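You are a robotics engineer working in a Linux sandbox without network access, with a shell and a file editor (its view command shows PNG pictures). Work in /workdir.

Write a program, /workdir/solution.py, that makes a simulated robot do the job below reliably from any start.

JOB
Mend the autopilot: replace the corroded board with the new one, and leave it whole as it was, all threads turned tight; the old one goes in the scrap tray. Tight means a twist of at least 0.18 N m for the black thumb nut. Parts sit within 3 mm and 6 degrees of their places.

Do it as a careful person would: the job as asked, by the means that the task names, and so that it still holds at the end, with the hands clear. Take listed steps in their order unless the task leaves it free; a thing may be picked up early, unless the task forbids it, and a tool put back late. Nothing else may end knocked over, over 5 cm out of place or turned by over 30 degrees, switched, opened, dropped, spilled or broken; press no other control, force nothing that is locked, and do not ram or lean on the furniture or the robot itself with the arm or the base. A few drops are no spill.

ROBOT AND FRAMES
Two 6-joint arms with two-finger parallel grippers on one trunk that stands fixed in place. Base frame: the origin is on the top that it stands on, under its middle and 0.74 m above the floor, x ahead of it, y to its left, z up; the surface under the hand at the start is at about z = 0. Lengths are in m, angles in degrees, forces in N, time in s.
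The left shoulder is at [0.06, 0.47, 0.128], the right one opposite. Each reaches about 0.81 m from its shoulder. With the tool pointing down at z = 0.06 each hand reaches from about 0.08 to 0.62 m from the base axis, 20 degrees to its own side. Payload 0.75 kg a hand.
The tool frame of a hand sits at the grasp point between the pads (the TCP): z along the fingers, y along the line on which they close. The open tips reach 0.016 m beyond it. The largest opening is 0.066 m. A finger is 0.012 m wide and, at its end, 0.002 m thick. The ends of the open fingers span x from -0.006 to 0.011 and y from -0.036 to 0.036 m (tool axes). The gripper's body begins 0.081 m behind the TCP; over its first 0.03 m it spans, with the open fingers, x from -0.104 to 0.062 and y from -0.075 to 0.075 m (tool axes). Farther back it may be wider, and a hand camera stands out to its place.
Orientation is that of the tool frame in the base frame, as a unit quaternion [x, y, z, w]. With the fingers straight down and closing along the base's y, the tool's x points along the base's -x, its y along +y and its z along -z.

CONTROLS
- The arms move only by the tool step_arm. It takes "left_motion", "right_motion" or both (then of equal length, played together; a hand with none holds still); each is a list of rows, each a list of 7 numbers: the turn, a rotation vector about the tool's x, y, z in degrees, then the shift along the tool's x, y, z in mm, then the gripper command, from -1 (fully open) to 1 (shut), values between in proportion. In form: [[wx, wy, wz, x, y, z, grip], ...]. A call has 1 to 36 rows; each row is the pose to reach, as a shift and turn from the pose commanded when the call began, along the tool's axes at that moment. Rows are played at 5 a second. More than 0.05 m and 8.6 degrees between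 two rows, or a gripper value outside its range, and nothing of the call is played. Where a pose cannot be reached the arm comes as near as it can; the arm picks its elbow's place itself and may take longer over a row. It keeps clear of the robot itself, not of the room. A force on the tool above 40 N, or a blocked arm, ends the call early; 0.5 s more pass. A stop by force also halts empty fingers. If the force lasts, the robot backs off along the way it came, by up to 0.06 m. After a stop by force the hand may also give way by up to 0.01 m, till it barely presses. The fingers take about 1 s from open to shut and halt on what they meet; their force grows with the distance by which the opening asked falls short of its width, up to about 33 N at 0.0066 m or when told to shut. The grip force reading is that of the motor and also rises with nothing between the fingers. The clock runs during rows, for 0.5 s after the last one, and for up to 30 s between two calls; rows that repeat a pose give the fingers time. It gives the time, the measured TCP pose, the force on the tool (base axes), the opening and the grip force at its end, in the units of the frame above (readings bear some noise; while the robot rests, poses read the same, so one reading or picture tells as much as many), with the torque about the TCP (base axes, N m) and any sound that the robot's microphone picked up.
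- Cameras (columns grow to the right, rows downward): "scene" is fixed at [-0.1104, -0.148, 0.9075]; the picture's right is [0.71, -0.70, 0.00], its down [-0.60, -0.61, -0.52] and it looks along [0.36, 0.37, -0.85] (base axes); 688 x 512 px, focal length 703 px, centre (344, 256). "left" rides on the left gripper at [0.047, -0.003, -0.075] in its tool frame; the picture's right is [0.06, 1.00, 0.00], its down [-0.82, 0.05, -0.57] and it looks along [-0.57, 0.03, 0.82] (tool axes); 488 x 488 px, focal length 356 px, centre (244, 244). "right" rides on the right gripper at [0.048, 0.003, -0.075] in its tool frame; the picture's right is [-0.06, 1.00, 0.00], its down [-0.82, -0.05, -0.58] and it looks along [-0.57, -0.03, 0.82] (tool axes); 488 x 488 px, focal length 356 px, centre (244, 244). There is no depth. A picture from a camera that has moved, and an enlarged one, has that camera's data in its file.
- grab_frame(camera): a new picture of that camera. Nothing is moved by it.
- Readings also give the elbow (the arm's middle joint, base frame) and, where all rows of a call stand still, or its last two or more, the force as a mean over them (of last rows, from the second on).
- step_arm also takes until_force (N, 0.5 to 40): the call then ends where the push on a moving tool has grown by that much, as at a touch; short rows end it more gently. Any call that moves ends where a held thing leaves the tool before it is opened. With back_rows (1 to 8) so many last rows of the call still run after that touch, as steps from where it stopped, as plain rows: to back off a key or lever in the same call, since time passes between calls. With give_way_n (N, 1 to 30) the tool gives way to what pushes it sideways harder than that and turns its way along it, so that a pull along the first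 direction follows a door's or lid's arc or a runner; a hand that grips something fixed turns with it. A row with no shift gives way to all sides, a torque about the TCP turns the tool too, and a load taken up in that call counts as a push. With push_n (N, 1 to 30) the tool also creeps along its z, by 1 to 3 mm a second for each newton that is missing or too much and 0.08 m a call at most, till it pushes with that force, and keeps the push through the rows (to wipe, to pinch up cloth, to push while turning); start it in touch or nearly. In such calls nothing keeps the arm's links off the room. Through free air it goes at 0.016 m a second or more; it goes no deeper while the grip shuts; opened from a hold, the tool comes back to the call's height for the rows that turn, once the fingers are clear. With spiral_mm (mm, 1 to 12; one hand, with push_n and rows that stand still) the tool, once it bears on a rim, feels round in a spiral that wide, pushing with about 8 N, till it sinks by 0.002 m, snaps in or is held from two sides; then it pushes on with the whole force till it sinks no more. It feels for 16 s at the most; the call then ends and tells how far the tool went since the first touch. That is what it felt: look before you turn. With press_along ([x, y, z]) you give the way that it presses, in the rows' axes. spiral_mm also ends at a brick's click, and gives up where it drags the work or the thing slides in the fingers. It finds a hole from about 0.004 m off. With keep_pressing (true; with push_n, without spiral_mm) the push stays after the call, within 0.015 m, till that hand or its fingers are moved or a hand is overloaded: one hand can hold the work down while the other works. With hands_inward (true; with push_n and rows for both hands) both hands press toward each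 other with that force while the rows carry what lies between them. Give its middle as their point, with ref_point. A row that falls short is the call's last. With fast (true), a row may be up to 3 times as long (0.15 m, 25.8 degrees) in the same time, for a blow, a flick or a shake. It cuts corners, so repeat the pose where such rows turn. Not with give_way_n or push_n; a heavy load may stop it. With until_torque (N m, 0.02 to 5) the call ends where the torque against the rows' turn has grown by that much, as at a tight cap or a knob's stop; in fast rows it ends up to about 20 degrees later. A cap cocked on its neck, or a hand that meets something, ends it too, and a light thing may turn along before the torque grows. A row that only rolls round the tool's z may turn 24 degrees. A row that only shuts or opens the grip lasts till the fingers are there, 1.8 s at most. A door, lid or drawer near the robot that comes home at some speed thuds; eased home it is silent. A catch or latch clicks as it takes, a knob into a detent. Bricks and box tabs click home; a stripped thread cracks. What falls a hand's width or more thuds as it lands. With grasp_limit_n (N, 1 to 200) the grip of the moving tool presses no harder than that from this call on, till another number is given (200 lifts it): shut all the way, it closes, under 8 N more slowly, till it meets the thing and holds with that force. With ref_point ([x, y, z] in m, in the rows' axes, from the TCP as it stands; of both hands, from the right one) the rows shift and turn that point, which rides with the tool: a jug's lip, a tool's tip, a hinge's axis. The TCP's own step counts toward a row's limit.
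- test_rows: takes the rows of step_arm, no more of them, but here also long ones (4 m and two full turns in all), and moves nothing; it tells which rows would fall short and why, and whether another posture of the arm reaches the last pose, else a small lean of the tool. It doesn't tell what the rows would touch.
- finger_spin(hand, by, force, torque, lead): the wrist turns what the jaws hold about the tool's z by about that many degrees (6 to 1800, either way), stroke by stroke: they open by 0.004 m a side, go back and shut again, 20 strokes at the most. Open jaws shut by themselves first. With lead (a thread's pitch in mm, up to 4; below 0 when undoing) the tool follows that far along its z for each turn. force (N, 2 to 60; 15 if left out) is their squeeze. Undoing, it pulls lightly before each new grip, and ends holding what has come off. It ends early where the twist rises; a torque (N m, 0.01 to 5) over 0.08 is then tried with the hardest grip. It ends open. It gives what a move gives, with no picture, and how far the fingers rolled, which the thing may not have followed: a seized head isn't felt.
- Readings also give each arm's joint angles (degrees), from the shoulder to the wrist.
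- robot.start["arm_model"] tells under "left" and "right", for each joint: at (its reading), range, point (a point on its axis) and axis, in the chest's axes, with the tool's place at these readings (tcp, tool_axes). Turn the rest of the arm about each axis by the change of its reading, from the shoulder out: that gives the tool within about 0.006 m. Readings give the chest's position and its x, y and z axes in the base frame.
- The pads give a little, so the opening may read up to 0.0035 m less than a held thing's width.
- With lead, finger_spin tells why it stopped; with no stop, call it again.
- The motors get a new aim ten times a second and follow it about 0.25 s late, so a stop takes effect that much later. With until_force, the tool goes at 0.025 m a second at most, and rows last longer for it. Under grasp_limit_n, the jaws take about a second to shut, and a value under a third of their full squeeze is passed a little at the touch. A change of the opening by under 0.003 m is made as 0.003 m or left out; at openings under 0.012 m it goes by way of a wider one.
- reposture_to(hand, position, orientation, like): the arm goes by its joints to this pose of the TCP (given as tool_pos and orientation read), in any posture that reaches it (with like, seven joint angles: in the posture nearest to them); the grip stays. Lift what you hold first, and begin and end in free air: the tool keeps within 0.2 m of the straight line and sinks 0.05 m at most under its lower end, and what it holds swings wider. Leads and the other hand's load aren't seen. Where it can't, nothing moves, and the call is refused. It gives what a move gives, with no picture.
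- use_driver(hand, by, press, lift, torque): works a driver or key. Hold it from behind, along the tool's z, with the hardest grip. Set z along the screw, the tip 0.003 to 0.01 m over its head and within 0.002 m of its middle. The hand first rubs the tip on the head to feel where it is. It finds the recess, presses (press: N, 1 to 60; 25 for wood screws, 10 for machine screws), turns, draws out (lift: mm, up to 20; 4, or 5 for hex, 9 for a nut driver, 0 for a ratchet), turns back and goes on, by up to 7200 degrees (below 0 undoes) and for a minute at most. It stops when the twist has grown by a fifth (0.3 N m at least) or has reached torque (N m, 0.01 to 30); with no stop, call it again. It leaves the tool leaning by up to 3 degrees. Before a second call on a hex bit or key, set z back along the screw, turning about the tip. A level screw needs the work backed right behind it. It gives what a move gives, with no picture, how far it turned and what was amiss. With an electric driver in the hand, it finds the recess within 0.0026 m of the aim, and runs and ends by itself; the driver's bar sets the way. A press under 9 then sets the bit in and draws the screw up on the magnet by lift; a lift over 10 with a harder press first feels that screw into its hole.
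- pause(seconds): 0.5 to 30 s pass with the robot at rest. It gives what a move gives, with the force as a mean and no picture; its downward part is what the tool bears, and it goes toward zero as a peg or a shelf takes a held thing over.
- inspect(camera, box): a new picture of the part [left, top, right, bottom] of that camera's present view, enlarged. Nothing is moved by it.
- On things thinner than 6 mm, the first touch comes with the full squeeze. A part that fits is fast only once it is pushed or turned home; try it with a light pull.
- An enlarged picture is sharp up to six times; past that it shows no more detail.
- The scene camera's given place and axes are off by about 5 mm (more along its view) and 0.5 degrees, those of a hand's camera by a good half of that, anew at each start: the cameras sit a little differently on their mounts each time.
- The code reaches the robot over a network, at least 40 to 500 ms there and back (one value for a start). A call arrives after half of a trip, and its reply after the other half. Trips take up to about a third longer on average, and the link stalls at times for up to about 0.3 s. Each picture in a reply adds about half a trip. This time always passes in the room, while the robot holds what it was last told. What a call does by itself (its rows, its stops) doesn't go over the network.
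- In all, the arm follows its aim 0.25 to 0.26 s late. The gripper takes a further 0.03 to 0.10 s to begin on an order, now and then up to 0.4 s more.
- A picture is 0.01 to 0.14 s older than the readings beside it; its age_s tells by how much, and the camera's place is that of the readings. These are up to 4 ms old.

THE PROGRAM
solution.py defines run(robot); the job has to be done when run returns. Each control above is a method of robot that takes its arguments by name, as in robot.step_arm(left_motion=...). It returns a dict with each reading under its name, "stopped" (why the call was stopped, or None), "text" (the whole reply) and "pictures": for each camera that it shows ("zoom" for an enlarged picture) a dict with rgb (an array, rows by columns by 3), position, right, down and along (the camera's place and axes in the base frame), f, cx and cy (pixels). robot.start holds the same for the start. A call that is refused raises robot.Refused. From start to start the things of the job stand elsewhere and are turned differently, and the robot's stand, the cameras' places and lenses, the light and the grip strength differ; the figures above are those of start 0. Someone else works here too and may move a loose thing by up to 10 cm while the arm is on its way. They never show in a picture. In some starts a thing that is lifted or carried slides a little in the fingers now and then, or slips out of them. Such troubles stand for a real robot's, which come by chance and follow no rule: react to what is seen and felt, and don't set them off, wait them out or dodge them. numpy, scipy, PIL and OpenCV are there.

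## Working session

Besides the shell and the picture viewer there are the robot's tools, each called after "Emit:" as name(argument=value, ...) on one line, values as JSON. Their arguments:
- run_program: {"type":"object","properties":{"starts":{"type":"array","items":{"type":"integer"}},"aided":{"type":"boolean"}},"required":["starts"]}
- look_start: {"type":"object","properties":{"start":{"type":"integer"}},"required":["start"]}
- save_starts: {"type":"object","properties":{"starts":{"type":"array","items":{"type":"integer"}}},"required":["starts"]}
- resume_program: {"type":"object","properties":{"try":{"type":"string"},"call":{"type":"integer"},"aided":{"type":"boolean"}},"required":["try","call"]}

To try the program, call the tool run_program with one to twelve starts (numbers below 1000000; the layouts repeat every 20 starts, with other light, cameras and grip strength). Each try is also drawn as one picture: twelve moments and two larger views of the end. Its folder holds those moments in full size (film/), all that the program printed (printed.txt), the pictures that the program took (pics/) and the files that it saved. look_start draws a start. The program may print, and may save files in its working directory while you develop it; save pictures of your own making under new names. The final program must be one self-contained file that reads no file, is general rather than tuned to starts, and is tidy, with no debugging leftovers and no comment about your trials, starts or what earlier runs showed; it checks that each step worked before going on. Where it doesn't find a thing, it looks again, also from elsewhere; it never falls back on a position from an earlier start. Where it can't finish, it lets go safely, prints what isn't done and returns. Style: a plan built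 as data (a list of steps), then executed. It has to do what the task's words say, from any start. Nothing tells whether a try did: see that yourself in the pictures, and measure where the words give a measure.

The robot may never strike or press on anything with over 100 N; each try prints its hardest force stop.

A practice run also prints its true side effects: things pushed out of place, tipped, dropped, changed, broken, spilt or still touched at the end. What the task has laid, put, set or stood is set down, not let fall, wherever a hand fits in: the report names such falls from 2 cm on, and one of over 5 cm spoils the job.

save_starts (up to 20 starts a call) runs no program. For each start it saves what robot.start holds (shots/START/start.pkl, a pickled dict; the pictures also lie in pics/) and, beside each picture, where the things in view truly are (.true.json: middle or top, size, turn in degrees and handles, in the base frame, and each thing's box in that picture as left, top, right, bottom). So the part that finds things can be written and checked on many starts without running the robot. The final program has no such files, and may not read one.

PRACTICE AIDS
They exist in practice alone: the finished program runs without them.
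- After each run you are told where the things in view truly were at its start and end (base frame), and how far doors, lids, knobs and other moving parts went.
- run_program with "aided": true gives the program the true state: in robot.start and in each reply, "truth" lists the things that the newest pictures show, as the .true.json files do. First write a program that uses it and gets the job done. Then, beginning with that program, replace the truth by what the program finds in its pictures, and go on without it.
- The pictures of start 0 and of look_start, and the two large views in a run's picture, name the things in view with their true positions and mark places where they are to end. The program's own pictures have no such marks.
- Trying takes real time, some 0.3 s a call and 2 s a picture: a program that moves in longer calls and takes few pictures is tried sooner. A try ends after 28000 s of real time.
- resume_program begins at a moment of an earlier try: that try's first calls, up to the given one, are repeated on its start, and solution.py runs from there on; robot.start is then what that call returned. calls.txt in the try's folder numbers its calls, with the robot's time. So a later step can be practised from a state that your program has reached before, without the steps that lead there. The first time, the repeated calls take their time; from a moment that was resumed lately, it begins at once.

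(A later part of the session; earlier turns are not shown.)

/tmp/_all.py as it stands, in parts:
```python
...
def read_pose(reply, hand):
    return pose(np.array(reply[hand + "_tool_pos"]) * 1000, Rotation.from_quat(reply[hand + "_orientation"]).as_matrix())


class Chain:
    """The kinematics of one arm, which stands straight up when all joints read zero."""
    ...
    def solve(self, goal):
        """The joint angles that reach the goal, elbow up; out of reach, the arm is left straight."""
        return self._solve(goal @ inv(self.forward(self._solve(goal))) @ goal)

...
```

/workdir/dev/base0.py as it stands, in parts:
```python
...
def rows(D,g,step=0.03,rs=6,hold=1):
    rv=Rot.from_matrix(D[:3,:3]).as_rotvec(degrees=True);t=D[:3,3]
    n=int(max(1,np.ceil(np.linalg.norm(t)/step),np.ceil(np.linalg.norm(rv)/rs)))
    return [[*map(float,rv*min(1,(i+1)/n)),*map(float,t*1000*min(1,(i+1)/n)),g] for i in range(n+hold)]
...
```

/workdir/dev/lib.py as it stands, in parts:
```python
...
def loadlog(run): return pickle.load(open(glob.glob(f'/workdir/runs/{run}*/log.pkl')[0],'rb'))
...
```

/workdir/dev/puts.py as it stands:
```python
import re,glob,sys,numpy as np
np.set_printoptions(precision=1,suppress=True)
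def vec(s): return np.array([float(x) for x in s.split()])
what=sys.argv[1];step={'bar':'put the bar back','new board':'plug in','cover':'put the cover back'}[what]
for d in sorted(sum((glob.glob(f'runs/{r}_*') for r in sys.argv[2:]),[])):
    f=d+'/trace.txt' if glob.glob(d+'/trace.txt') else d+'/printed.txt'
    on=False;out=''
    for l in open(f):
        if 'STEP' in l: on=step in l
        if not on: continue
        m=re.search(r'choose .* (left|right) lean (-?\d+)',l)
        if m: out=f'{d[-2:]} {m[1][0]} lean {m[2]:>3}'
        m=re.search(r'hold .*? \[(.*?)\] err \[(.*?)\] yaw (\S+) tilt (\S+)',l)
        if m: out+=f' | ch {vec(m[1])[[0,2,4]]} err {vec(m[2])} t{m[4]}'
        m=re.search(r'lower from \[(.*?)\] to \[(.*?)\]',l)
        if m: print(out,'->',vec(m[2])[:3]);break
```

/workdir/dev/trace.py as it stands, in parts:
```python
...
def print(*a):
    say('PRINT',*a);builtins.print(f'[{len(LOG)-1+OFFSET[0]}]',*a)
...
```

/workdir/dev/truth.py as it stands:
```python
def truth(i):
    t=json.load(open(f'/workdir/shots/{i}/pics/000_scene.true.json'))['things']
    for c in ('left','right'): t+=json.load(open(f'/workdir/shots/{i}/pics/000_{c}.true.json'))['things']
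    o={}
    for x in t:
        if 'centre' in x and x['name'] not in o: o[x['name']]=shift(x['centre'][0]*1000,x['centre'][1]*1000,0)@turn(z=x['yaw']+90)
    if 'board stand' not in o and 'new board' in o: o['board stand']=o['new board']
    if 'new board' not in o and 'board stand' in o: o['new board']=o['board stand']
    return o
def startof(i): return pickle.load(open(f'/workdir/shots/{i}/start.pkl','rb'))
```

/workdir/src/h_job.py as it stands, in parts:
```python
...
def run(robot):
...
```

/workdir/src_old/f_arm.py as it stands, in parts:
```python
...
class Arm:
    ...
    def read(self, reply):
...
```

Emit:
run_program(starts=[52,53,54,55,56,57,58,59,40,45,62,67], aided=true)

```text
start 52: the program ran to its end; ended at 1066 s after 426 calls; force stops 0; side effects: none; picture: runs/021_start52/film.png
truly, at the start (base frame, m): autopilot cover middle [0.31, 0.0, 0.07], turned -90.0 degrees; new board middle [0.148, -0.216, 0.038], turned -96.0 degrees; black thumb nut middle [0.31, 0.076, 0.112], turned -90.0 degrees; black thumb nut middle [0.31, -0.076, 0.112], turned -90.0 degrees; scrap tray top [0.22, 0.231, 0.004], turned -92.0 degrees; scrap tray middle [0.22, 0.231, 0.018], turned -92.0 degrees; leaflet middle [0.555, -0.021, 0.133], turned -110.0 degrees; board stand middle [0.148, -0.216, 0.008], turned -96.0 degrees
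truly, at the end (base frame, m): autopilot cover middle [0.31, -0.001, 0.07], turned -90.0 degrees; black thumb nut middle [0.31, 0.076, 0.112], turned 137.0 degrees; black thumb nut middle [0.31, -0.076, 0.112], turned 163.0 degrees; corroded board middle [0.221, 0.231, 0.037], turned -92.0 degrees; scrap tray top [0.221, 0.23, 0.004], turned -92.0 degrees; scrap tray middle [0.221, 0.23, 0.018], turned -92.0 degrees; board stand middle [0.149, -0.216, 0.008], turned -96.0 degrees
[286]   the right nut can't be brought to its place in this grip
[366]   the left nut can't be brought to its place in this grip

start 53: the program ran to its end; ended at 1058 s after 498 calls; force stops 0; side effects: none; picture: runs/021_start53/film.png
truly, at the start (base frame, m): autopilot cover middle [0.36, 0.0, 0.07], turned -90.0 degrees; new board middle [0.198, -0.177, 0.038], turned -72.0 degrees; black thumb nut middle [0.36, 0.076, 0.112], turned -90.0 degrees; black thumb nut middle [0.36, -0.076, 0.112], turned -90.0 degrees; board stand middle [0.198, -0.177, 0.008], turned -72.0 degrees; scrap tray middle [0.161, 0.21, 0.018], turned -102.0 degrees; leaflet middle [0.6, -0.137, 0.133], turned -107.0 degrees
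truly, at the end (base frame, m): autopilot cover middle [0.36, -0.001, 0.07], turned -90.0 degrees; black thumb nut middle [0.366, -0.202, 0.008], turned -18.0 degrees; black thumb nut middle [0.36, -0.076, 0.112], turned 156.0 degrees; corroded board middle [0.162, 0.208, 0.037], turned -101.0 degrees; scrap tray top [0.162, 0.209, 0.004], turned -102.0 degrees; scrap tray middle [0.162, 0.209, 0.018], turned -102.0 degrees; board stand middle [0.198, -0.177, 0.008], turned -72.0 degrees
[283]   the right nut can't be brought to its place in this grip
[362]   the left nut can't be brought to its place in this grip
[380]   the left nut can't be brought to its place in this grip
[399]   the left nut can't be brought to its place in this grip
[420]   the left nut can't be brought to its place in this grip
[440]   the left nut can't be brought to its place in this grip
[459]   the left nut can't be brought to its place in this grip
[476]   the left nut can't be brought to its place in this grip
[495]   the left nut can't be brought to its place in this grip
[498] STOPPED 8 tries have failed

start 54: the program ran to its end; ended at 968 s after 417 calls; force stops 0; side effects: none; picture: runs/021_start54/film.png
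truly, at the start (base frame, m): autopilot cover middle [0.31, 0.15, 0.07], turned -90.0 degrees; new board middle [0.361, -0.025, 0.038], turned -95.0 degrees; black thumb nut middle [0.31, 0.226, 0.112], turned -90.0 degrees; black thumb nut middle [0.31, 0.074, 0.112], turned -90.0 degrees; scrap tray top [0.313, 0.49, 0.004], turned -64.0 degrees; scrap tray middle [0.313, 0.49, 0.018], turned -64.0 degrees; leaflet middle [0.587, 0.193, 0.133], turned -85.0 degrees
truly, at the end (base frame, m): autopilot cover middle [0.31, 0.15, 0.07], turned -90.0 degrees; black thumb nut middle [0.31, 0.226, 0.112], turned 88.0 degrees; black thumb nut middle [0.31, 0.074, 0.112], turned -165.0 degrees; corroded board middle [0.314, 0.49, 0.037], turned -154.0 degrees; scrap tray top [0.314, 0.49, 0.004], turned -64.0 degrees; scrap tray middle [0.314, 0.49, 0.018], turned -64.0 degrees; leaflet middle [0.587, 0.193, 0.133], turned -85.0 degrees
[275]   the right nut can't be brought to its place in this grip
[354]   the left nut can't be brought to its place in this grip

start 55: the program ran to its end; ended at 950 s after 421 calls; force stops 0; side effects: none; picture: runs/021_start55/film.png
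truly, at the start (base frame, m): autopilot cover middle [0.36, 0.05, 0.07], turned -90.0 degrees; new board middle [0.366, -0.162, 0.038], turned -99.0 degrees; black thumb nut middle [0.36, 0.126, 0.112], turned -90.0 degrees; black thumb nut middle [0.36, -0.026, 0.112], turned -90.0 degrees; board stand middle [0.366, -0.162, 0.008], turned -99.0 degrees; scrap tray middle [0.234, 0.302, 0.018], turned -113.0 degrees; leaflet middle [0.614, 0.133, 0.133], turned -81.0 degrees
truly, at the end (base frame, m): autopilot cover middle [0.36, 0.05, 0.07], turned -90.0 degrees; black thumb nut middle [0.36, 0.126, 0.112], turned -130.0 degrees; black thumb nut middle [0.36, -0.026, 0.112], turned 159.0 degrees; corroded board middle [0.233, 0.304, 0.037], turned 158.0 degrees; scrap tray top [0.234, 0.302, 0.004], turned -113.0 degrees; scrap tray middle [0.234, 0.302, 0.018], turned -113.0 degrees; board stand middle [0.364, -0.163, 0.008], turned -99.0 degrees
[279]   the right nut can't be brought to its place in this grip
[362]   the left nut can't be brought to its place in this grip

start 56: the program ran to its end; ended at 1080 s after 446 calls; force stops 0; side effects: none; picture: runs/021_start56/film.png
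truly, at the start (base frame, m): autopilot cover middle [0.21, 0.0, 0.07], turned -90.0 degrees; new board middle [0.28, -0.262, 0.038], turned -61.0 degrees; black thumb nut middle [0.21, 0.076, 0.112], turned -90.0 degrees; black thumb nut middle [0.21, -0.076, 0.112], turned -90.0 degrees; scrap tray top [0.182, 0.235, 0.004], turned -129.0 degrees; leaflet middle [0.437, 0.121, 0.133], turned -104.0 degrees; board stand middle [0.28, -0.262, 0.008], turned -61.0 degrees; scrap tray middle [0.182, 0.235, 0.018], turned -129.0 degrees
truly, at the end (base frame, m): autopilot cover middle [0.209, 0.001, 0.07], turned -90.0 degrees; black thumb nut middle [0.21, 0.076, 0.112], turned -33.0 degrees; black thumb nut middle [0.21, -0.076, 0.112], turned -131.0 degrees; corroded board middle [0.182, 0.234, 0.037], turned -83.0 degrees; scrap tray top [0.182, 0.235, 0.004], turned -129.0 degrees; board stand middle [0.28, -0.263, 0.008], turned -61.0 degrees; scrap tray middle [0.182, 0.235, 0.018], turned -129.0 degrees; leaflet middle [0.437, 0.121, 0.133], turned -104.0 degrees
[308]   the right nut can't be brought to its place in this grip
[385]   the left nut can't be brought to its place in this grip

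start 57: the program ran to its end; ended at 1107 s after 470 calls; force stops 0; side effects: none; picture: runs/021_start57/film.png
truly, at the start (base frame, m): autopilot cover middle [0.21, 0.0, 0.07], turned -90.0 degrees; new board middle [0.267, -0.186, 0.038], turned -52.0 degrees; black thumb nut middle [0.21, 0.076, 0.112], turned -90.0 degrees; black thumb nut middle [0.21, -0.076, 0.112], turned -90.0 degrees; scrap tray top [0.12, 0.226, 0.004], turned -51.0 degrees; board stand middle [0.267, -0.186, 0.008], turned -52.0 degrees; leaflet middle [0.48, -0.019, 0.133], turned -85.0 degrees; scrap tray middle [0.12, 0.226, 0.018], turned -51.0 degrees
truly, at the end (base frame, m): autopilot cover middle [0.21, 0.001, 0.07], turned -90.0 degrees; black thumb nut middle [0.21, 0.076, 0.112], turned 32.0 degrees; black thumb nut middle [0.21, -0.076, 0.112], turned 81.0 degrees; corroded board middle [0.12, 0.223, 0.037], turned -97.0 degrees; scrap tray top [0.12, 0.226, 0.004], turned -51.0 degrees; board stand middle [0.267, -0.187, 0.008], turned -52.0 degrees; scrap tray middle [0.12, 0.226, 0.018], turned -51.0 degrees
[315]   the right nut can't be brought to its place in this grip
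[399]   the left nut can't be brought to its place in this grip

start 58: the program ran to its end; ended at 1017 s after 414 calls; force stops 0; side effects: none; picture: runs/021_start58/film.png
truly, at the start (base frame, m): autopilot cover middle [0.36, 0.05, 0.07], turned -90.0 degrees; new board middle [0.301, -0.198, 0.038], turned -113.0 degrees; black thumb nut middle [0.36, 0.126, 0.112], turned -90.0 degrees; black thumb nut middle [0.36, -0.026, 0.112], turned -90.0 degrees; scrap tray top [0.224, 0.274, 0.004], turned -54.0 degrees; scrap tray middle [0.224, 0.274, 0.018], turned -54.0 degrees; board stand middle [0.301, -0.198, 0.008], turned -113.0 degrees; leaflet middle [0.613, 0.097, 0.133], turned -95.0 degrees
truly, at the end (base frame, m): autopilot cover middle [0.36, 0.05, 0.07], turned -90.0 degrees; black thumb nut middle [0.36, 0.126, 0.112], turned 55.0 degrees; black thumb nut middle [0.36, -0.026, 0.112], turned 71.0 degrees; corroded board middle [0.223, 0.27, 0.037], turned 156.0 degrees; scrap tray top [0.224, 0.273, 0.004], turned -54.0 degrees; scrap tray middle [0.224, 0.273, 0.018], turned -54.0 degrees; board stand middle [0.301, -0.198, 0.008], turned -113.0 degrees
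[281]   the right nut can't be brought to its place in this grip
[355]   the left nut can't be brought to its place in this grip

start 59: the program ran to its end; ended at 1029 s after 434 calls; force stops 0; side effects: none; picture: runs/021_start59/film.png
truly, at the start (base frame, m): autopilot cover middle [0.36, -0.05, 0.07], turned -90.0 degrees; new board middle [0.21, -0.249, 0.038], turned -75.0 degrees; black thumb nut middle [0.36, 0.026, 0.112], turned -90.0 degrees; black thumb nut middle [0.36, -0.126, 0.112], turned -90.0 degrees; scrap tray top [0.349, 0.328, 0.004], turned -91.0 degrees; board stand middle [0.21, -0.249, 0.008], turned -75.0 degrees; scrap tray middle [0.349, 0.328, 0.018], turned -91.0 degrees; leaflet middle [0.584, 0.006, 0.133], turned -77.0 degrees
truly, at the end (base frame, m): autopilot cover middle [0.359, -0.049, 0.07], turned -90.0 degrees; black thumb nut middle [0.36, 0.026, 0.112], turned 168.0 degrees; black thumb nut middle [0.36, -0.126, 0.112], turned 121.0 degrees; corroded board middle [0.353, 0.329, 0.037], turned -76.0 degrees; scrap tray top [0.35, 0.328, 0.004], turned -92.0 degrees; scrap tray middle [0.35, 0.328, 0.018], turned -92.0 degrees; board stand middle [0.209, -0.249, 0.008], turned -74.0 degrees
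[293]   the right nut can't be brought to its place in this grip
[373]   the left nut can't be brought to its place in this grip

start 40: the program ran to its end; ended at 1180 s after 452 calls; force stops 0; side effects: none; picture: runs/021_start40/film.png
truly, at the start (base frame, m): autopilot cover middle [0.36, 0.05, 0.07], turned -90.0 degrees; new board middle [0.283, -0.166, 0.038], turned -73.0 degrees; black thumb nut middle [0.36, 0.126, 0.112], turned -90.0 degrees; black thumb nut middle [0.36, -0.026, 0.112], turned -90.0 degrees; scrap tray top [0.276, 0.384, 0.004], turned -70.0 degrees; board stand middle [0.283, -0.166, 0.008], turned -73.0 degrees; scrap tray middle [0.276, 0.384, 0.018], turned -70.0 degrees; leaflet middle [0.602, 0.049, 0.133], turned -109.0 degrees
truly, at the end (base frame, m): autopilot cover middle [0.361, 0.049, 0.07], turned -90.0 degrees; black thumb nut middle [0.36, 0.126, 0.112], turned 119.0 degrees; black thumb nut middle [0.36, -0.026, 0.112], turned -10.0 degrees; corroded board middle [0.278, 0.385, 0.037], turned -39.0 degrees; scrap tray top [0.276, 0.384, 0.004], turned -70.0 degrees; scrap tray middle [0.276, 0.384, 0.018], turned -70.0 degrees; board stand middle [0.283, -0.166, 0.008], turned -73.0 degrees
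[247]   the cover isn't where it was
[312]   the right nut can't be brought to its place in this grip
[394]   the left nut can't be brought to its place in this grip

start 45: the program ran to its end; ended at 1107 s after 448 calls; force stops 0; side effects: none; picture: runs/021_start45/film.png
truly, at the start (base frame, m): autopilot cover middle [0.36, 0.15, 0.07], turned -90.0 degrees; new board middle [0.271, -0.071, 0.038], turned -75.0 degrees; black thumb nut middle [0.36, 0.226, 0.112], turned -90.0 degrees; black thumb nut middle [0.36, 0.074, 0.112], turned -90.0 degrees; scrap tray top [0.253, 0.368, 0.004], turned -116.0 degrees; scrap tray middle [0.253, 0.368, 0.018], turned -116.0 degrees; leaflet middle [0.672, 0.186, 0.133], turned -82.0 degrees
truly, at the end (base frame, m): autopilot cover middle [0.36, 0.149, 0.07], turned -90.0 degrees; black thumb nut middle [0.36, 0.226, 0.112], turned 58.0 degrees; black thumb nut middle [0.36, 0.074, 0.112], turned 112.0 degrees; corroded board middle [0.254, 0.369, 0.037], turned 170.0 degrees; scrap tray top [0.253, 0.368, 0.004], turned -116.0 degrees; scrap tray middle [0.253, 0.368, 0.018], turned -116.0 degrees; board stand middle [0.271, -0.072, 0.008], turned -75.0 degrees
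[285]   the right nut can't be brought to its place in this grip
[309]   the right nut can't be brought to its place in this grip
[386]   the left nut can't be brought to its place in this grip

start 62: the program ran to its end; ended at 1196 s after 450 calls; force stops 0; side effects: none; picture: runs/021_start62/film.png
truly, at the start (base frame, m): autopilot cover middle [0.36, 0.0, 0.07], turned -90.0 degrees; new board middle [0.339, -0.262, 0.038], turned -82.0 degrees; black thumb nut middle [0.36, 0.076, 0.112], turned -90.0 degrees; black thumb nut middle [0.36, -0.076, 0.112], turned -90.0 degrees; scrap tray top [0.38, 0.314, 0.004], turned -67.0 degrees; scrap tray middle [0.38, 0.314, 0.018], turned -67.0 degrees; board stand middle [0.339, -0.262, 0.008], turned -82.0 degrees; leaflet middle [0.666, 0.104, 0.133], turned -97.0 degrees
truly, at the end (base frame, m): autopilot cover middle [0.361, 0.0, 0.07], turned -90.0 degrees; black thumb nut middle [0.36, 0.076, 0.112], turned 51.0 degrees; black thumb nut middle [0.36, -0.076, 0.112], turned -21.0 degrees; corroded board middle [0.382, 0.313, 0.037], turned -68.0 degrees; scrap tray top [0.38, 0.313, 0.004], turned -67.0 degrees; scrap tray middle [0.38, 0.313, 0.018], turned -67.0 degrees; board stand middle [0.339, -0.262, 0.008], turned -82.0 degrees
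[307]   the right nut can't be brought to its place in this grip
[393]   the left nut can't be brought to its place in this grip

start 67: the program ran to its end; ended at 1148 s after 450 calls; force stops 0; side effects: none; picture: runs/021_start67/film.png
truly, at the start (base frame, m): autopilot cover middle [0.21, -0.1, 0.07], turned -90.0 degrees; new board middle [0.05, -0.274, 0.038], turned -83.0 degrees; black thumb nut middle [0.21, -0.024, 0.112], turned -90.0 degrees; black thumb nut middle [0.21, -0.176, 0.112], turned -90.0 degrees; scrap tray top [0.187, 0.279, 0.004], turned -102.0 degrees; leaflet middle [0.472, -0.099, 0.133], turned -78.0 degrees; scrap tray middle [0.187, 0.279, 0.018], turned -102.0 degrees; board stand middle [0.05, -0.274, 0.008], turned -83.0 degrees
truly, at the end (base frame, m): autopilot cover middle [0.209, -0.1, 0.07], turned -90.0 degrees; black thumb nut middle [0.21, -0.024, 0.112], turned 32.0 degrees; black thumb nut middle [0.21, -0.176, 0.112], turned 171.0 degrees; corroded board middle [0.186, 0.277, 0.037], turned -73.0 degrees; scrap tray top [0.187, 0.279, 0.004], turned -102.0 degrees; scrap tray middle [0.187, 0.279, 0.018], turned -102.0 degrees; board stand middle [0.05, -0.275, 0.008], turned -83.0 degrees; leaflet middle [0.472, -0.099, 0.133], turned -78.0 degrees
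[311]   the right nut can't be brought to its place in this grip
[389]   the left nut can't be brought to its place in this grip
```

```bash
cd /workdir; awk '/STEP 14/,0' runs/021_start53/trace.txt | grep -v bearings | cut -c1-190 | head -24; python3 dev/puts.py bar 021 | cut -c1-170; for d in runs/021_*; do echo $d $(grep -c "lower from" $d/trace.txt) $(grep "lower from" $d/trace.txt | python3 -c "
import sys,re
for l in sys.stdin:
    v=[float(x) for x in re.search(r'to \[(.*?)\]',l)[1].split()]
    if v[2]>4.5: print(l.split()[0],v[2],end=' ')
"); done
```

```text
[341] STEP 14 screw the left nut on tight t 781.3 wall 838
[342] FORCED relay left nut
[342]   choose left nut right lean -20 yaw 121
[344]   find left nut right True 0.74,0.62/43 0.74,0.63/44 0.32,0.23/8 0.47,0.36/12 agr 1.00 [188.6  -2.3   0. ] 121 moved [-0.4 -1.4  0.2] err [-0.4 -1.1  0. ] yaw -69 tilt 0
[347]   find left nut right True 0.67,0.60/55 0.67,0.61/55 0.41,0.29/10 agr 1.00 [189.3  -2.5   0. ] 121 moved [ 0.7 -0.3 -0. ] err [ 0.3 -1.3  0. ] yaw -69 tilt 0
[349]   lift left nut miss [ 0.6  0.7  0.6  0.3  0.2 -0.1] op 26.5
[353]   hold left nut 0.60,0.57/63 0.60,0.57/63 [-0.7  0.2  1.3 -0.   0.   0. ] err [0.4 0.3 0.3] yaw -71 tilt 0
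[357]   lower from [-0.2 -0.3 45.6  0.1 -0.1 -0.1] to [-0.  -0.5  0.6  0.2 -0.1 -0.2] push 13.1
[362]   find left nut right True 0.71,0.65/45 0.26,0.22/14 0.12,0.12/7 agr 1.00 [ 339.6 -210.8    0. ] 0 moved [-0.4 -0.8  0.1] err [-0.5  0.4  0. ] yaw -70 tilt 0
[362] PRINT   the left nut can't be brought to its place in this grip
[364]   choose left nut NONE
[364]   choose left nut right lean 0 yaw 0
[366]   find left nut right True 0.75,0.68/50 0.22,0.10/9 0.31,0.24/12 agr 1.00 [ 339.7 -210.7    0. ] 0 moved [0.1 0.1 0.1] err [-0.3  0.5  0. ] yaw -70 tilt 0
[369]   find left nut right True 0.71,0.66/70 0.15,0.10/9 0.23,0.20/13 agr 0.89 [ 340.1 -211.3    0. ] 0 moved [ 0.4 -0.6  0. ] err [ 0.  -0.1  0. ] yaw -70 tilt 0
[371]   lift left nut miss [-0.3  0.3 -0.8 -0.1  0.   0.1] op 26.2
[374]   hold left nut 0.69,0.62/82 0.69,0.60/82 [ 0.1  0.1  0.1  0.3 -0.  -0. ] err [-0.8 -0.2 -0.2] yaw -70 tilt 0
[375]     ! ['stopped in row 13 (right hand): the force on the tool changed by as much as was asked; the commanded pose now ']
[375]   lower from [ 0.3 -0.4 43.8 -0.2  0.4 -0.1] to [ 0.2 -0.9 -0.   0.2 -0.1 -0. ] push 0.7
[380]   find left nut right True 0.72,0.67/57 0.30,0.23/14 0.27,0.18/5 agr 1.00 [ 370.2 -210.5    0. ] 0 moved [ 0.2 -0.5  0.2] err [-0.8 -0.3 -0. ] yaw -71 tilt 0
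[380] PRINT   the left nut can't be brought to its place in this grip
[382]   choose left nut NONE
[382]   choose left nut right lean 0 yaw 0
[384]   find left nut right True 0.80,0.72/54 0.26,0.24/10 agr 1.00 [ 370.2 -210.6    0. ] 0 moved [-0. -0.  0.] err [-0.8 -0.4  0. ] yaw -71 tilt 0
[387]   find left nut right True 0.73,0.67/71 0.29,0.23/16 0.16,0.15/8 agr 1.00 [ 370.3 -210.6    0. ] 0 moved [ 0.  -0.   0.2] err [-0.8 -0.4  0. ] yaw -71 tilt 0
40 l lean   0 | ch [0.  0.1 0.1] err [0.3 0.6 0.3] t0 | ch [0. 0. 0.] err [-0.   0.6  0.3] t0 -> [ 0.9 -0.1 -0.5]
45 l lean   0 | ch [ 0.2 -0.   0.1] err [0.  0.6 0.5] t0 | ch [ 0. -0.  0.] err [ 0.4  0.6 -0.1] t0 -> [-0.1 -0.5 -0.4]
52 l lean   0 | ch [0.3 3.6 2.8] err [0.4 0.7 0.4] t3 | ch [-0.  0.  0.] err [ 0.2 -0.1 -0.3] t0 -> [ 0.1 -0.6 -0.3]
53 r lean -10 | ch [-0.1 -0.4  0. ] err [ 0.1 -0.6 -0.7] t0 | ch [ 0.  -0.1 -0. ] err [-0.4 -0.5  0.5] t0 -> [ 0.1 -0.3 -0.2]
54 l lean   0 | ch [ 0.4 -0.5  0.1] err [-0.2  0.3  0.2] t0 | ch [0. 0. 0.] err [-0.4 -0.7  0.2] t0 -> [ 0.6 -0.3 -0.3]
55 l lean   0 | ch [-0.2  0.2 -0.1] err [ 0.5 -0.3 -0.2] t0 | ch [ 0. -0.  0.] err [-0.4 -0.6  0.4] t0 -> [ 0.5 -0.7 -0.4]
56 l lean -10 | ch [-0.1  0.4  0.1] err [ 0.6  0.3 -0. ] t0 | ch [ 0.  -0.2 -0. ] err [-0.2 -0.   0.7] t0 -> [-0.3 -0.2  0.1]
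57 l lean   0 | ch [-0.2  0.3 -0.1] err [ 0.3  0.7 -0.5] t0 | ch [-0.  0.  0.] err [-0.2 -0.2 -0.4] t1 -> [-0.1 -0.4 -0.6]
58 r lean  10 | ch [ 0.1 -0.3  0. ] err [ 0.1 -0.2  1.1] t0 | ch [-0.   0.1  0. ] err [-0.1 -0.9  0.3] t0 -> [0.7 0.4 0.3]
59 l lean  10 | ch [-0.   0.4  0.1] err [-0.5 -0.  -0.1] t0 | ch [ 0. -0.  0.] err [ 0.5 -0.1 -0.5] t0 -> [-0.1 -0.9  0.2]
62 l lean  20 | ch [-0.3  0.1 -0.1] err [-0.4 -0.2  0.9] t0 | ch [ 0. -0.  0.] err [-0.1  0.   0.2] t0 -> [ 0.   0.2 -0.1]
67 r lean   0 | ch [ 0.1  0.2 -0. ] err [ 0.2 -0.8 -0.1] t0 | ch [-0.  0. -0.] err [0.6 0.1 0.2] t1 -> [ 0.4  1.1 -0.4]
runs/021_start40 16 [267] 98.4 [280] 5.3
runs/021_start45 14
runs/021_start52 13
runs/021_start53 19
runs/021_start54 13
runs/021_start55 13
runs/021_start56 15 [221] 6.8 [226] 8.9
runs/021_start57 16 [218] 6.4 [226] 8.7 [231] 8.0
runs/021_start58 13
runs/021_start59 13
runs/021_start62 14
runs/021_start67 17 [214] 6.7 [220] 6.4 [225] 6.7
```

```bash
cd /workdir; for r in 56 57 67; do awk '/STEP 10/,/STEP 11/' runs/021_start$r/trace.txt | grep -E "choose|lift|hold|lower|press|seat" | cut -c1-150 | tail -n +5; echo; done; awk '/STEP 12/,/STEP 13/' runs/021_start40/trace.txt | cut -c1-170 | tail -n 16
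```

```text
[205]   choose new board right lean 30 yaw 0
[213]   lift new board miss [-0.9  0.7  0.7  0.4  0.1 -0.2] op 10.7
[216]   hold new board 0.46,0.42/73 0.46,0.45/75 0.75,0.71/117 [-13.4  -1.    6.8   0.8  -0.6  -0.6] err [ 0.8 -0.6 -1.2] yaw -1 tilt 1
[218]   hold new board 0.76,0.74/118 [ 0.   0.1 -0.4 -0.  -0.1  0.2] err [0.9 1.1 0.2] yaw -1 tilt 1
[221]   lower from [-0.6 -0.2 16.3 -0.1  0.3  0. ] to [ 1.3  1.1  6.8  0.1 -0.6  0.3] push 0.3
[223]   hold new board 0.77,0.72/121 0.77,0.72/124 [ 0.  -1.  -0.1  1.   0.  -0.1] err [ 1.2 -0.2 -0.8] yaw -1 tilt 1
[226]   lower from [ 0.4  0.3 15.8  0.2  0.1  0.2] to [ 0.6  1.   8.9  1.  -0.7  0.4] push -0.4
[228]   hold new board 0.70,0.49/114 0.74,0.72/120 [ 1.4 -0.6 -0.8  0.4  1.3 -0.5] err [ 0.3 -0.3 -0. ] yaw 0 tilt 2
[234]   lower from [ 0.4  0.5 15.8  0.1  0.1  0.1] to [ 0.9  0.1  1.1  0.1 -0.2  0.2] push 7.4
[235]   press 14 [0.6, 2.3, 10.7] [-0.3 -1.  -0.  -0.3 -0.1 -0.2]
[236]   press 20 [0.6, 4.5, 15.0] [-1.  -0.5 -1.4 -0.2  0.   0.3]
[241]   seat new board 0.72,0.49/77 [-0.2 -0.1 -0.6 -0.1  2.3  0.2] err [0. 0. 0.] yaw -0 tilt 0

[203]   choose new board right lean 8 yaw -1
[211]   lift new board miss [ 1.3 -0.4 -2.2  0.1 -0.3 -0.3] op 10.8
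[214]   hold new board 0.70,0.66/149 0.73,0.71/154 [ 0.2  0.2 -0.4 -0.2 -0.  -0.1] err [-0.1 -0.1 -1.2] yaw 0 tilt 1
[216]   hold new board 0.74,0.71/157 [ 0.1  0.  -0.1 -0.   0.1  0. ] err [-0.7  0.5  0.1] yaw -0 tilt 0
[218]   lower from [-0.2  0.1 14.9 -0.3 -0.   0.1] to [ 1.2  1.8  6.4  0.9 -0.5 -0.1] push 14.7
[220]   hold new board 0.67,0.64/137 0.71,0.69/149 [ 2.2 -0.5 -1.   0.8  2.2  0.5] err [-0.6  1.  -0.1] yaw 0 tilt 3
[226]   lower from [ 0.5  1.6 18.9  0.1 -0.1 -0.2] to [ 0.7  2.2  8.7  1.2 -0.5  0. ] push 11.7
[228]   hold new board 0.68,0.60/137 0.69,0.66/140 [ 1.2 -0.  -0.2  0.   1.2 -0.3] err [-1.2  1.3 -0.3] yaw 0 tilt 2
[231]   lower from [-0.4 -0.  16.4 -0.  -0.2 -0.2] to [ 0.5  1.4  8.   1.1 -0.3 -0.4] push 12.3
[233]   hold new board 0.68,0.66/135 0.69,0.67/136 [ 0.  -0.7 -0.1  0.6  0.1 -0.6] err [-0.6  0.9  0.3] yaw 0 tilt 2
[239]   lower from [-0.5  0.9 18.5  0.3  0.   0.3] to [ 0.3  2.2  1.   0.5 -0.2  0.3] push 10.3
[240]   press 14 [-0.2, -1.7, 13.0] [ 0.1 -0.5 -0.1 -0.  -0.1 -0. ]
[241]   press 20 [1.5, 5.0, 17.6] [ 0.3 -0.3 -1.  -0.1 -0.  -0. ]
[246]   seat new board 0.78,0.75/96 [-1.   0.   0.2  0.   1.2 -0.2] err [0. 0. 0.] yaw -0 tilt 0

[198]   choose new board right lean 8 yaw 135
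[207]   lift new board miss [-0.5 -0.3 -0.   0.1  0.1  0.2] op 10.9
[210]   hold new board 0.76,0.72/149 [-0.1 -0.5 -0.1  0.5 -0.1  0. ] err [ 0.  -0.1 -1.1] yaw 0 tilt 1
[212]   hold new board 0.76,0.69/150 [ 0.   0.1  0.  -0.1  0.   0. ] err [-0.  -0.1 -0.3] yaw 0 tilt 0
[214]   lower from [-0.2  0.2 15.8  0.1 -0.1 -0.1] to [ 0.5  0.7  6.7  0.5 -0.4  0.1] push -1.0
[216]   hold new board 0.69,0.56/135 0.74,0.68/141 [-1.9  1.   0.4 -1.  -1.7  0.3] err [-1.3  0.5 -1.7] yaw 1 tilt 1
[220]   lower from [ 0.3  0.6 15.9  0.  -0.2 -0.2] to [-1.3  0.8  6.4  0.5  0.2  0.2] push -1.4
[222]   hold new board 0.71,0.65/127 0.72,0.67/134 [-0.1  0.6  0.4 -0.6  0.1 -0.1] err [-1.4 -0.1 -1.1] yaw 1 tilt 2
[225]   lower from [ 0.4 -0.1 15.7 -0.1 -0.2  0.2] to [ 1.1  0.5  6.7  0.4 -0.3  0.5] push -1.3
[227]   hold new board 0.75,0.72/146 0.75,0.72/146 [ 0.2 -0.2 -1.1  0.2 -0.1  0.1] err [ 0.2  0.1 -0.8] yaw 0 tilt 1
[231]   lower from [ 0.3 -0.1 16.7  0.2 -0.  -0. ] to [ 0.5 -2.2  4.5 -0.4 -0.1 -0.2] push -3.8
[233]   hold new board 0.73,0.63/144 0.73,0.66/144 [-0.2 -1.1  0.2  1.  -0.  -0.2] err [ 0.  -0.1 -0.5] yaw 0 tilt 1
[237]   lower from [ 0.1  0.6 15.7 -0.1 -0.2 -0.1] to [ 0.3  1.1  0.7  0.5 -0.2  0. ] push 10.5
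[238]   press 14 [0.7, 3.7, 11.0] [-0.1 -0.2 -0.1  0.1 -0.1 -0.1]
[239]   press 20 [1.8, 3.6, 16.4] [-0.2 -0.5 -0.2  0.1 -0.1  0.1]
[240]   press 26 [3.1, 7.1, 20.2] [-0.  -0.3 -1.1  0.1  0.   0. ]
[245]   seat new board 0.80,0.77/108 [-0.3 -0.   0.  -0.   0.3 -0. ] err [0. 0. 0.] yaw 0 tilt 0

[261]   bearings right False  [ 0.  0.  0. -0. -0.  0.] at [356.8  50.  243.2]
[267]     ! ['stopped in row 4 (right hand): the force on the tool changed by as much as was asked; the commanded pose now l']
[267]   lower from [  0.5  -0.2 106.   -0.5   0.3   0. ] to [ 0.4 -0.6 98.4 -1.1  0.5  0.2] push -6.1
[269]   hold cover 0.67,0.49/226 0.68,0.64/223 [-0.7  0.   0.5 -0.1  0.2 -0.1] err [-0.7  0.5  0.4] yaw -1 tilt 1
[269]   bearings right False  [ 0.  0.  0. -0.  0.  0.] at [356.5  51.7 239.1]
[272]   lower from [  0.2   0.1 110.6  -0.3   0.   -0.2] to [-0.6  1.4  3.5  0.7 -0.7  0.1] push 0.0
[274]   hold cover 0.68,0.54/222 0.68,0.55/222 [ 0.  -0.3  0.   0.2  0.  -0.2] err [-0.6  0.7 -0.1] yaw -0 tilt 0
[274]   bearings right False  [ 0.  0.  0.  0. -0.  0.] at [354.8  50.2 248.6]
[280]     ! ['stopped in row 27 (right hand): the force on the tool changed by as much as was asked; the commanded pose now ']
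[280]   lower from [ -1.8  -0.  114.6   0.    0.1   0.1] to [-0.3 -0.   5.3  0.6 -0.3  0.4] push -1.3
[282]   hold cover 0.69,0.66/235 0.69,0.66/236 [ 3.4 -0.2  4.  -0.   0.5  0.1] err [-1.2  0.4 -0.4] yaw -0 tilt 0
[282]   bearings right False  [ 0.  0.  0.  0. -0. -0.] at [355.5  50.5 249.5]
[288]   lower from [ -0.1   0.5 112.9   0.2  -0.    0.2] to [-0.7  0.8  0.8  0.8  0.3  0. ] push 5.0
[293]   bearings right True 0.83,0.82/298 [-0.1  0.1 -0.3 -0.  -0.   0.1] at [355.8  49.6 193.2]
[293]   seat cover 0.84,0.82/292 [ 0.1 -0.  -0.   0.  -0.1 -0. ] err [-1.  1.  0.] yaw -1 tilt 0
[293] STEP 13 screw the right nut on tight t 783.3 wall 810
```

```bash
cd /workdir; cat > dev/lows.py <<'E'
import re,glob,sys,numpy as np
np.set_printoptions(precision=1,suppress=True,sign=' ',floatmode='fixed')
def vec(s): return np.array([float(x) for x in s.split()])
step=sys.argv[1]
for d in sorted(sum((glob.glob(f'runs/{r}_*') for r in sys.argv[2:]),[])):
    on=False;out='';err=''
    for l in open(d+'/trace.txt'):
        if 'STEP' in l: on=step in l
        if not on: continue
        m=re.search(r'choose .* (left|right) lean (-?\d+) yaw (\S+)',l)
        if m: out=f'{d.split("start")[1]} {m[1][0]} lean {m[2]:>3} yaw {m[3]:>4}'
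        m=re.search(r'hold .*? \[(.*?)\] err \[(.*?)\] yaw (\S+) tilt (\S+)',l)
        if m: err=vec(m[2])
        m=re.search(r'lower from \[(.*?)\] to \[(.*?)\]',l)
        if m and abs(vec(m[1])[2]-45)>4: print(out,'err',err,'from',vec(m[1])[:3],'to',vec(m[2]));break
E
python3 dev/lows.py "plug in" 021; python3 dev/lows.py "cover back" 021 020 | cut -c1-140
```

```text
40 l lean   8 yaw   45 err [ 0.0 -0.2  0.3] from [  0.3   0.0  15.9] to [ 1.1  0.3  0.8 -0.3 -0.2  0.2]
45 l lean  45 yaw    0 err [ 0.0 -1.6  0.4] from [  0.3   0.3  16.1] to [ 2.7  0.5  0.9 -0.4 -0.6 -0.1]
52 r lean  15 yaw    0 err [-0.6  0.6 -0.3] from [  0.6   0.1  14.6] to [ 1.4  0.2  1.0  0.1 -0.1 -0.2]
53 r lean  23 yaw    0 err [-1.1 -0.8  0.3] from [  0.1   0.1  15.8] to [ 0.2  0.7  1.3  0.1 -0.6  0.1]
54 l lean  15 yaw    0 err [-0.3  0.1  0.3] from [-0.0  0.2 16.3] to [ 0.8 -1.0  1.1 -0.3 -0.4 -0.3]
55 r lean  38 yaw    1 err [ 0.8  0.3 -0.6] from [  0.5   0.1  16.8] to [ 2.3 -0.0  0.7  0.1 -0.3 -0.3]
56 r lean  30 yaw    0 err [ 0.9  1.1  0.2] from [-0.6 -0.2 16.3] to [ 1.3  1.1  6.8  0.1 -0.6  0.3]
57 r lean   8 yaw   -1 err [-0.7  0.5  0.1] from [-0.2  0.1 14.9] to [ 1.2  1.8  6.4  0.9 -0.5 -0.1]
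58 r lean  38 yaw    0 err [ 0.9  0.5 -1.0] from [-0.2 -0.3 14.8] to [ 2.4 -0.5  0.5  0.3 -0.4 -0.0]
59 r lean  15 yaw    0 err [-0.1  0.4 -1.1] from [-0.7 -0.4 12.7] to [ 1.7 -0.1  0.6  0.4 -0.2  0.1]
62 r lean  23 yaw   45 err [ 0.6 -0.7 -1.4] from [-2.1  0.2 12.1] to [ 1.6  1.2  0.5 -0.0 -0.2  0.1]
67 r lean   8 yaw  135 err [-0.0 -0.1 -0.3] from [-0.2  0.2 15.8] to [ 0.5  0.7  6.7  0.5 -0.4  0.1]
40 r lean  40 yaw   90 err [ 0.3  1.6 -0.0] from [   0.1    0.3  112.7] to [ 0.3  1.4  0.1  0.3 -0.3  0.2]
41 l lean  20 yaw  -45 err [-0.6  0.7  0.1] from [   0.5    0.8  110.4] to [ 0.7 -0.1 -0.2 -0.3 -0.1 -0.1]
42 l lean  20 yaw    0 err [ 0.2  0.4 -1.5] from [   0.3    0.9  109.2] to [ 1.1 -0.3 99.7  0.8  0.5  0.3]
43 l lean  20 yaw  -90 err [ 0.2  0.5 -1.0] from [ -0.4  -0.3 111.9] to [-0.9 -0.2 -1.5 -0.2 -0.3 -0.5]
44 r lean  40 yaw   48 err [ 0.4  0.5  0.1] from [  0.7  -1.0 110.0] to [ 0.3  1.3 -0.0  0.7 -0.1  0.3]
46 l lean  20 yaw  -90 err [-0.4 -0.8 -0.2] from [ -0.2   0.2 111.2] to [-0.1 -1.3  0.3 -0.4 -0.2 -0.0]
47 l lean  30 yaw  -90 err [-0.6 -1.0 -0.0] from [ -0.2  -0.3 111.4] to [ 0.1 -0.9  3.1  0.2  0.2 -0.1]
48 l lean  20 yaw  -90 err [-0.4  0.3 -0.2] from [  0.7  -0.4 112.2] to [-1.0 -0.0  0.4 -0.2 -0.1  0.2]
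49 r lean  20 yaw   45 err [-0.1 -0.8  0.1] from [  1.0  -0.6 112.3] to [ 0.2  0.3  0.0  0.1 -0.1  0.1]
50 l lean  30 yaw  -46 err [ 0.8 -0.6 -0.1] from [ -0.2  -0.5 112.1] to [ 0.7 -0.1  4.6 -0.8 -0.5 -0.0]
51 r lean   0 yaw   90 err [-0.3 -0.1 -0.2] from [ -0.2   0.9 113.3] to [ 0.1  0.3 -0.0  0.5  0.0 -0.2]
40 r lean  30 yaw   44 err [-0.0 -0.5  0.7] from [  0.5  -0.2 106.0] to [ 0.4 -0.6 98.4 -1.1  0.5  0.2]
45 l lean  40 yaw  -90 err [-0.1 -0.6 -0.9] from [  0.6  -0.1 112.6] to [ 0.4 -1.4 -0.0 -0.7 -0.3  0.2]
52 l lean  20 yaw  -90 err [-0.2  0.3 -0.2] from [  0.3  -0.2 111.6] to [-0.8 -0.3 -0.5 -0.3 -0.3  0.1]
53 l lean  30 yaw  -90 err [-0.7 -0.2 -0.7] from [ -0.2  -1.4 113.2] to [ 0.2 -1.5  0.6 -0.4 -0.4  0.0]
54 l lean  40 yaw  -91 err [ 0.4  0.3  0.2] from [   0.4    0.1  111.1] to [ 0.7 -0.2 -0.3 -0.2 -0.0 -0.1]
55 r lean  40 yaw   44 err [-0.7  1.7  0.3] from [ -0.4   0.6 111.9] to [-0.7  1.1  0.5  0.4 -0.4  0.3]
56 r lean  10 yaw   45 err [ 0.1 -1.1  0.7] from [   0.2    0.5  111.2] to [-0.9  0.5  0.2  0.6  0.1  0.2]
57 r lean  10 yaw   90 err [ 0.1 -1.0 -0.1] from [  0.6  -0.6 110.7] to [ 0.5  1.1  0.1 -0.1  0.0  0.0]
58 l lean  10 yaw  -90 err [-0.4 -0.1 -0.2] from [   0.6    0.0  111.3] to [-0.4 -0.2  0.4 -0.4 -0.2 -0.4]
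59 r lean  20 yaw   45 err [-0.5 -0.7 -0.8] from [  0.0  -0.1 111.2] to [-0.5  0.5  0.3  0.3 -0.2 -0.1]
62 l lean  20 yaw  -45 err [-0.0 -0.0 -1.9] from [ -0.3   0.1 113.2] to [-0.2 -0.9  3.5 -0.8 -0.2 -0.4]
67 l lean  30 yaw  -90 err [-0.1 -0.4 -0.5] from [   0.7    0.1  110.8] to [-0.5 -0.1  0.6 -0.7 -0.3 -0.2]
```

```bash
cd /workdir; cat > /tmp/t6.py <<'E'
exec(open('/workdir/dev/lib.py').read())
def show(run,a,b,hand):
    L=loadlog(run);c=Chain(L[0][2],hand);q0=None
    for i in range(a,b):
        n,k,r=L[i]
        if n!='step_arm': print(i,n);continue
        T=read_pose(r,hand);q=c.solve(T);rows=np.array(k[hand+'_motion'])
        print(i,len(rows),T[:3,3].round(1),'dq',(q-q0).round(2) if q0 is not None else '', 'cmd',(T[:3,:3]@rows[0,3:6]).round(1),(T[:3,:3]@rows[-1,3:6]).round(1),r[hand+'_ft_force']);q0=q
show('021_start40',259,268,'right')
import subprocess;print(subprocess.run("awk '/STEP 10/,/STEP 11/' runs/021_start62/trace.txt | grep -E 'hold|lower' | cut -c1-60",shell=True,capture_output=True,text=True).stdout)
E
OMP_NUM_THREADS=1 python3 /tmp/t6.py
```

```text
259 9 [ 358.2 -294.7  152.2] dq  cmd [ 5.   2.5 15. ] [ 3.3  4.1 58.3] [1.4, -1.2, -7.2]
260 25 [361.9  48.4 240.1] dq [ 29.45  52.8  -88.93   1.87  38.13  -5.92] cmd [0.  0.6 8.1] [-236.6  249.8   72.9] [1.5, 1.3, 0.8]
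261 grab_frame
262 6 [360.2  49.3 232.6] dq [-0.14  0.98 -0.5   0.98  0.89 -0.88] cmd [10.5 -5.1 -4.3] [-2.  -0.4  3.1] [2.4, 0.9, -2.2]
263 6 [359.8  49.8 234.2] dq [ 0.01 -0.17  0.11  0.15 -0.23  0.09] cmd [3.  0.7 7.6] [ 0.4 -0.   1.1] [3.0, 4.9, 0.1]
264 6 [361.5  50.2 232.8] dq [ 0.05  0.68 -1.08 -0.54  0.58  0.48] cmd [ 2.9  0.8 -6.8] [ 0.3 -0.1 -0.1] [7.7, 8.4, 1.7]
265 6 [362.9  49.2 225.6] dq [-0.27 -0.19  1.68  0.38 -0.97 -0.58] cmd [10.  -5.2 -0.8] [-0.1 -0.4  0.8] [7.0, 9.8, 0.8]
266 6 [361.3  49.1 228.3] dq [ 0.13 -0.1  -0.36 -0.03  0.43  0.07] cmd [ 2.6 -1.   5.6] [-1.1  0.3  3.2] [2.4, 2.4, -4.2]
267 26 [361.2  48.6 220.8] dq [ 0.04  0.02  1.23 -0.16 -0.55 -0.38] cmd [ 0.1 -0.3 -5.7] [  -2.9   -4.1 -125.5] [-6.2, -8.9, -6.1]
[190]   hold new board 0.76,0.70/139 [ 0.  -0.6  0.6  0.7 -0
[195]   lower from [ 0.4 -0.2 44.9  0.1 -0.3  0.4] to [-1.  
[210]   hold new board 0.74,0.69/128 [-0.2 -0.1 -0.5  0.3 -0
[212]   hold new board 0.71,0.68/122 0.71,0.69/127 [ 0.2  0.
[218]   lower from [-2.1  0.2 12.1 -0.7  0.4  0.2] to [ 1.6 
```

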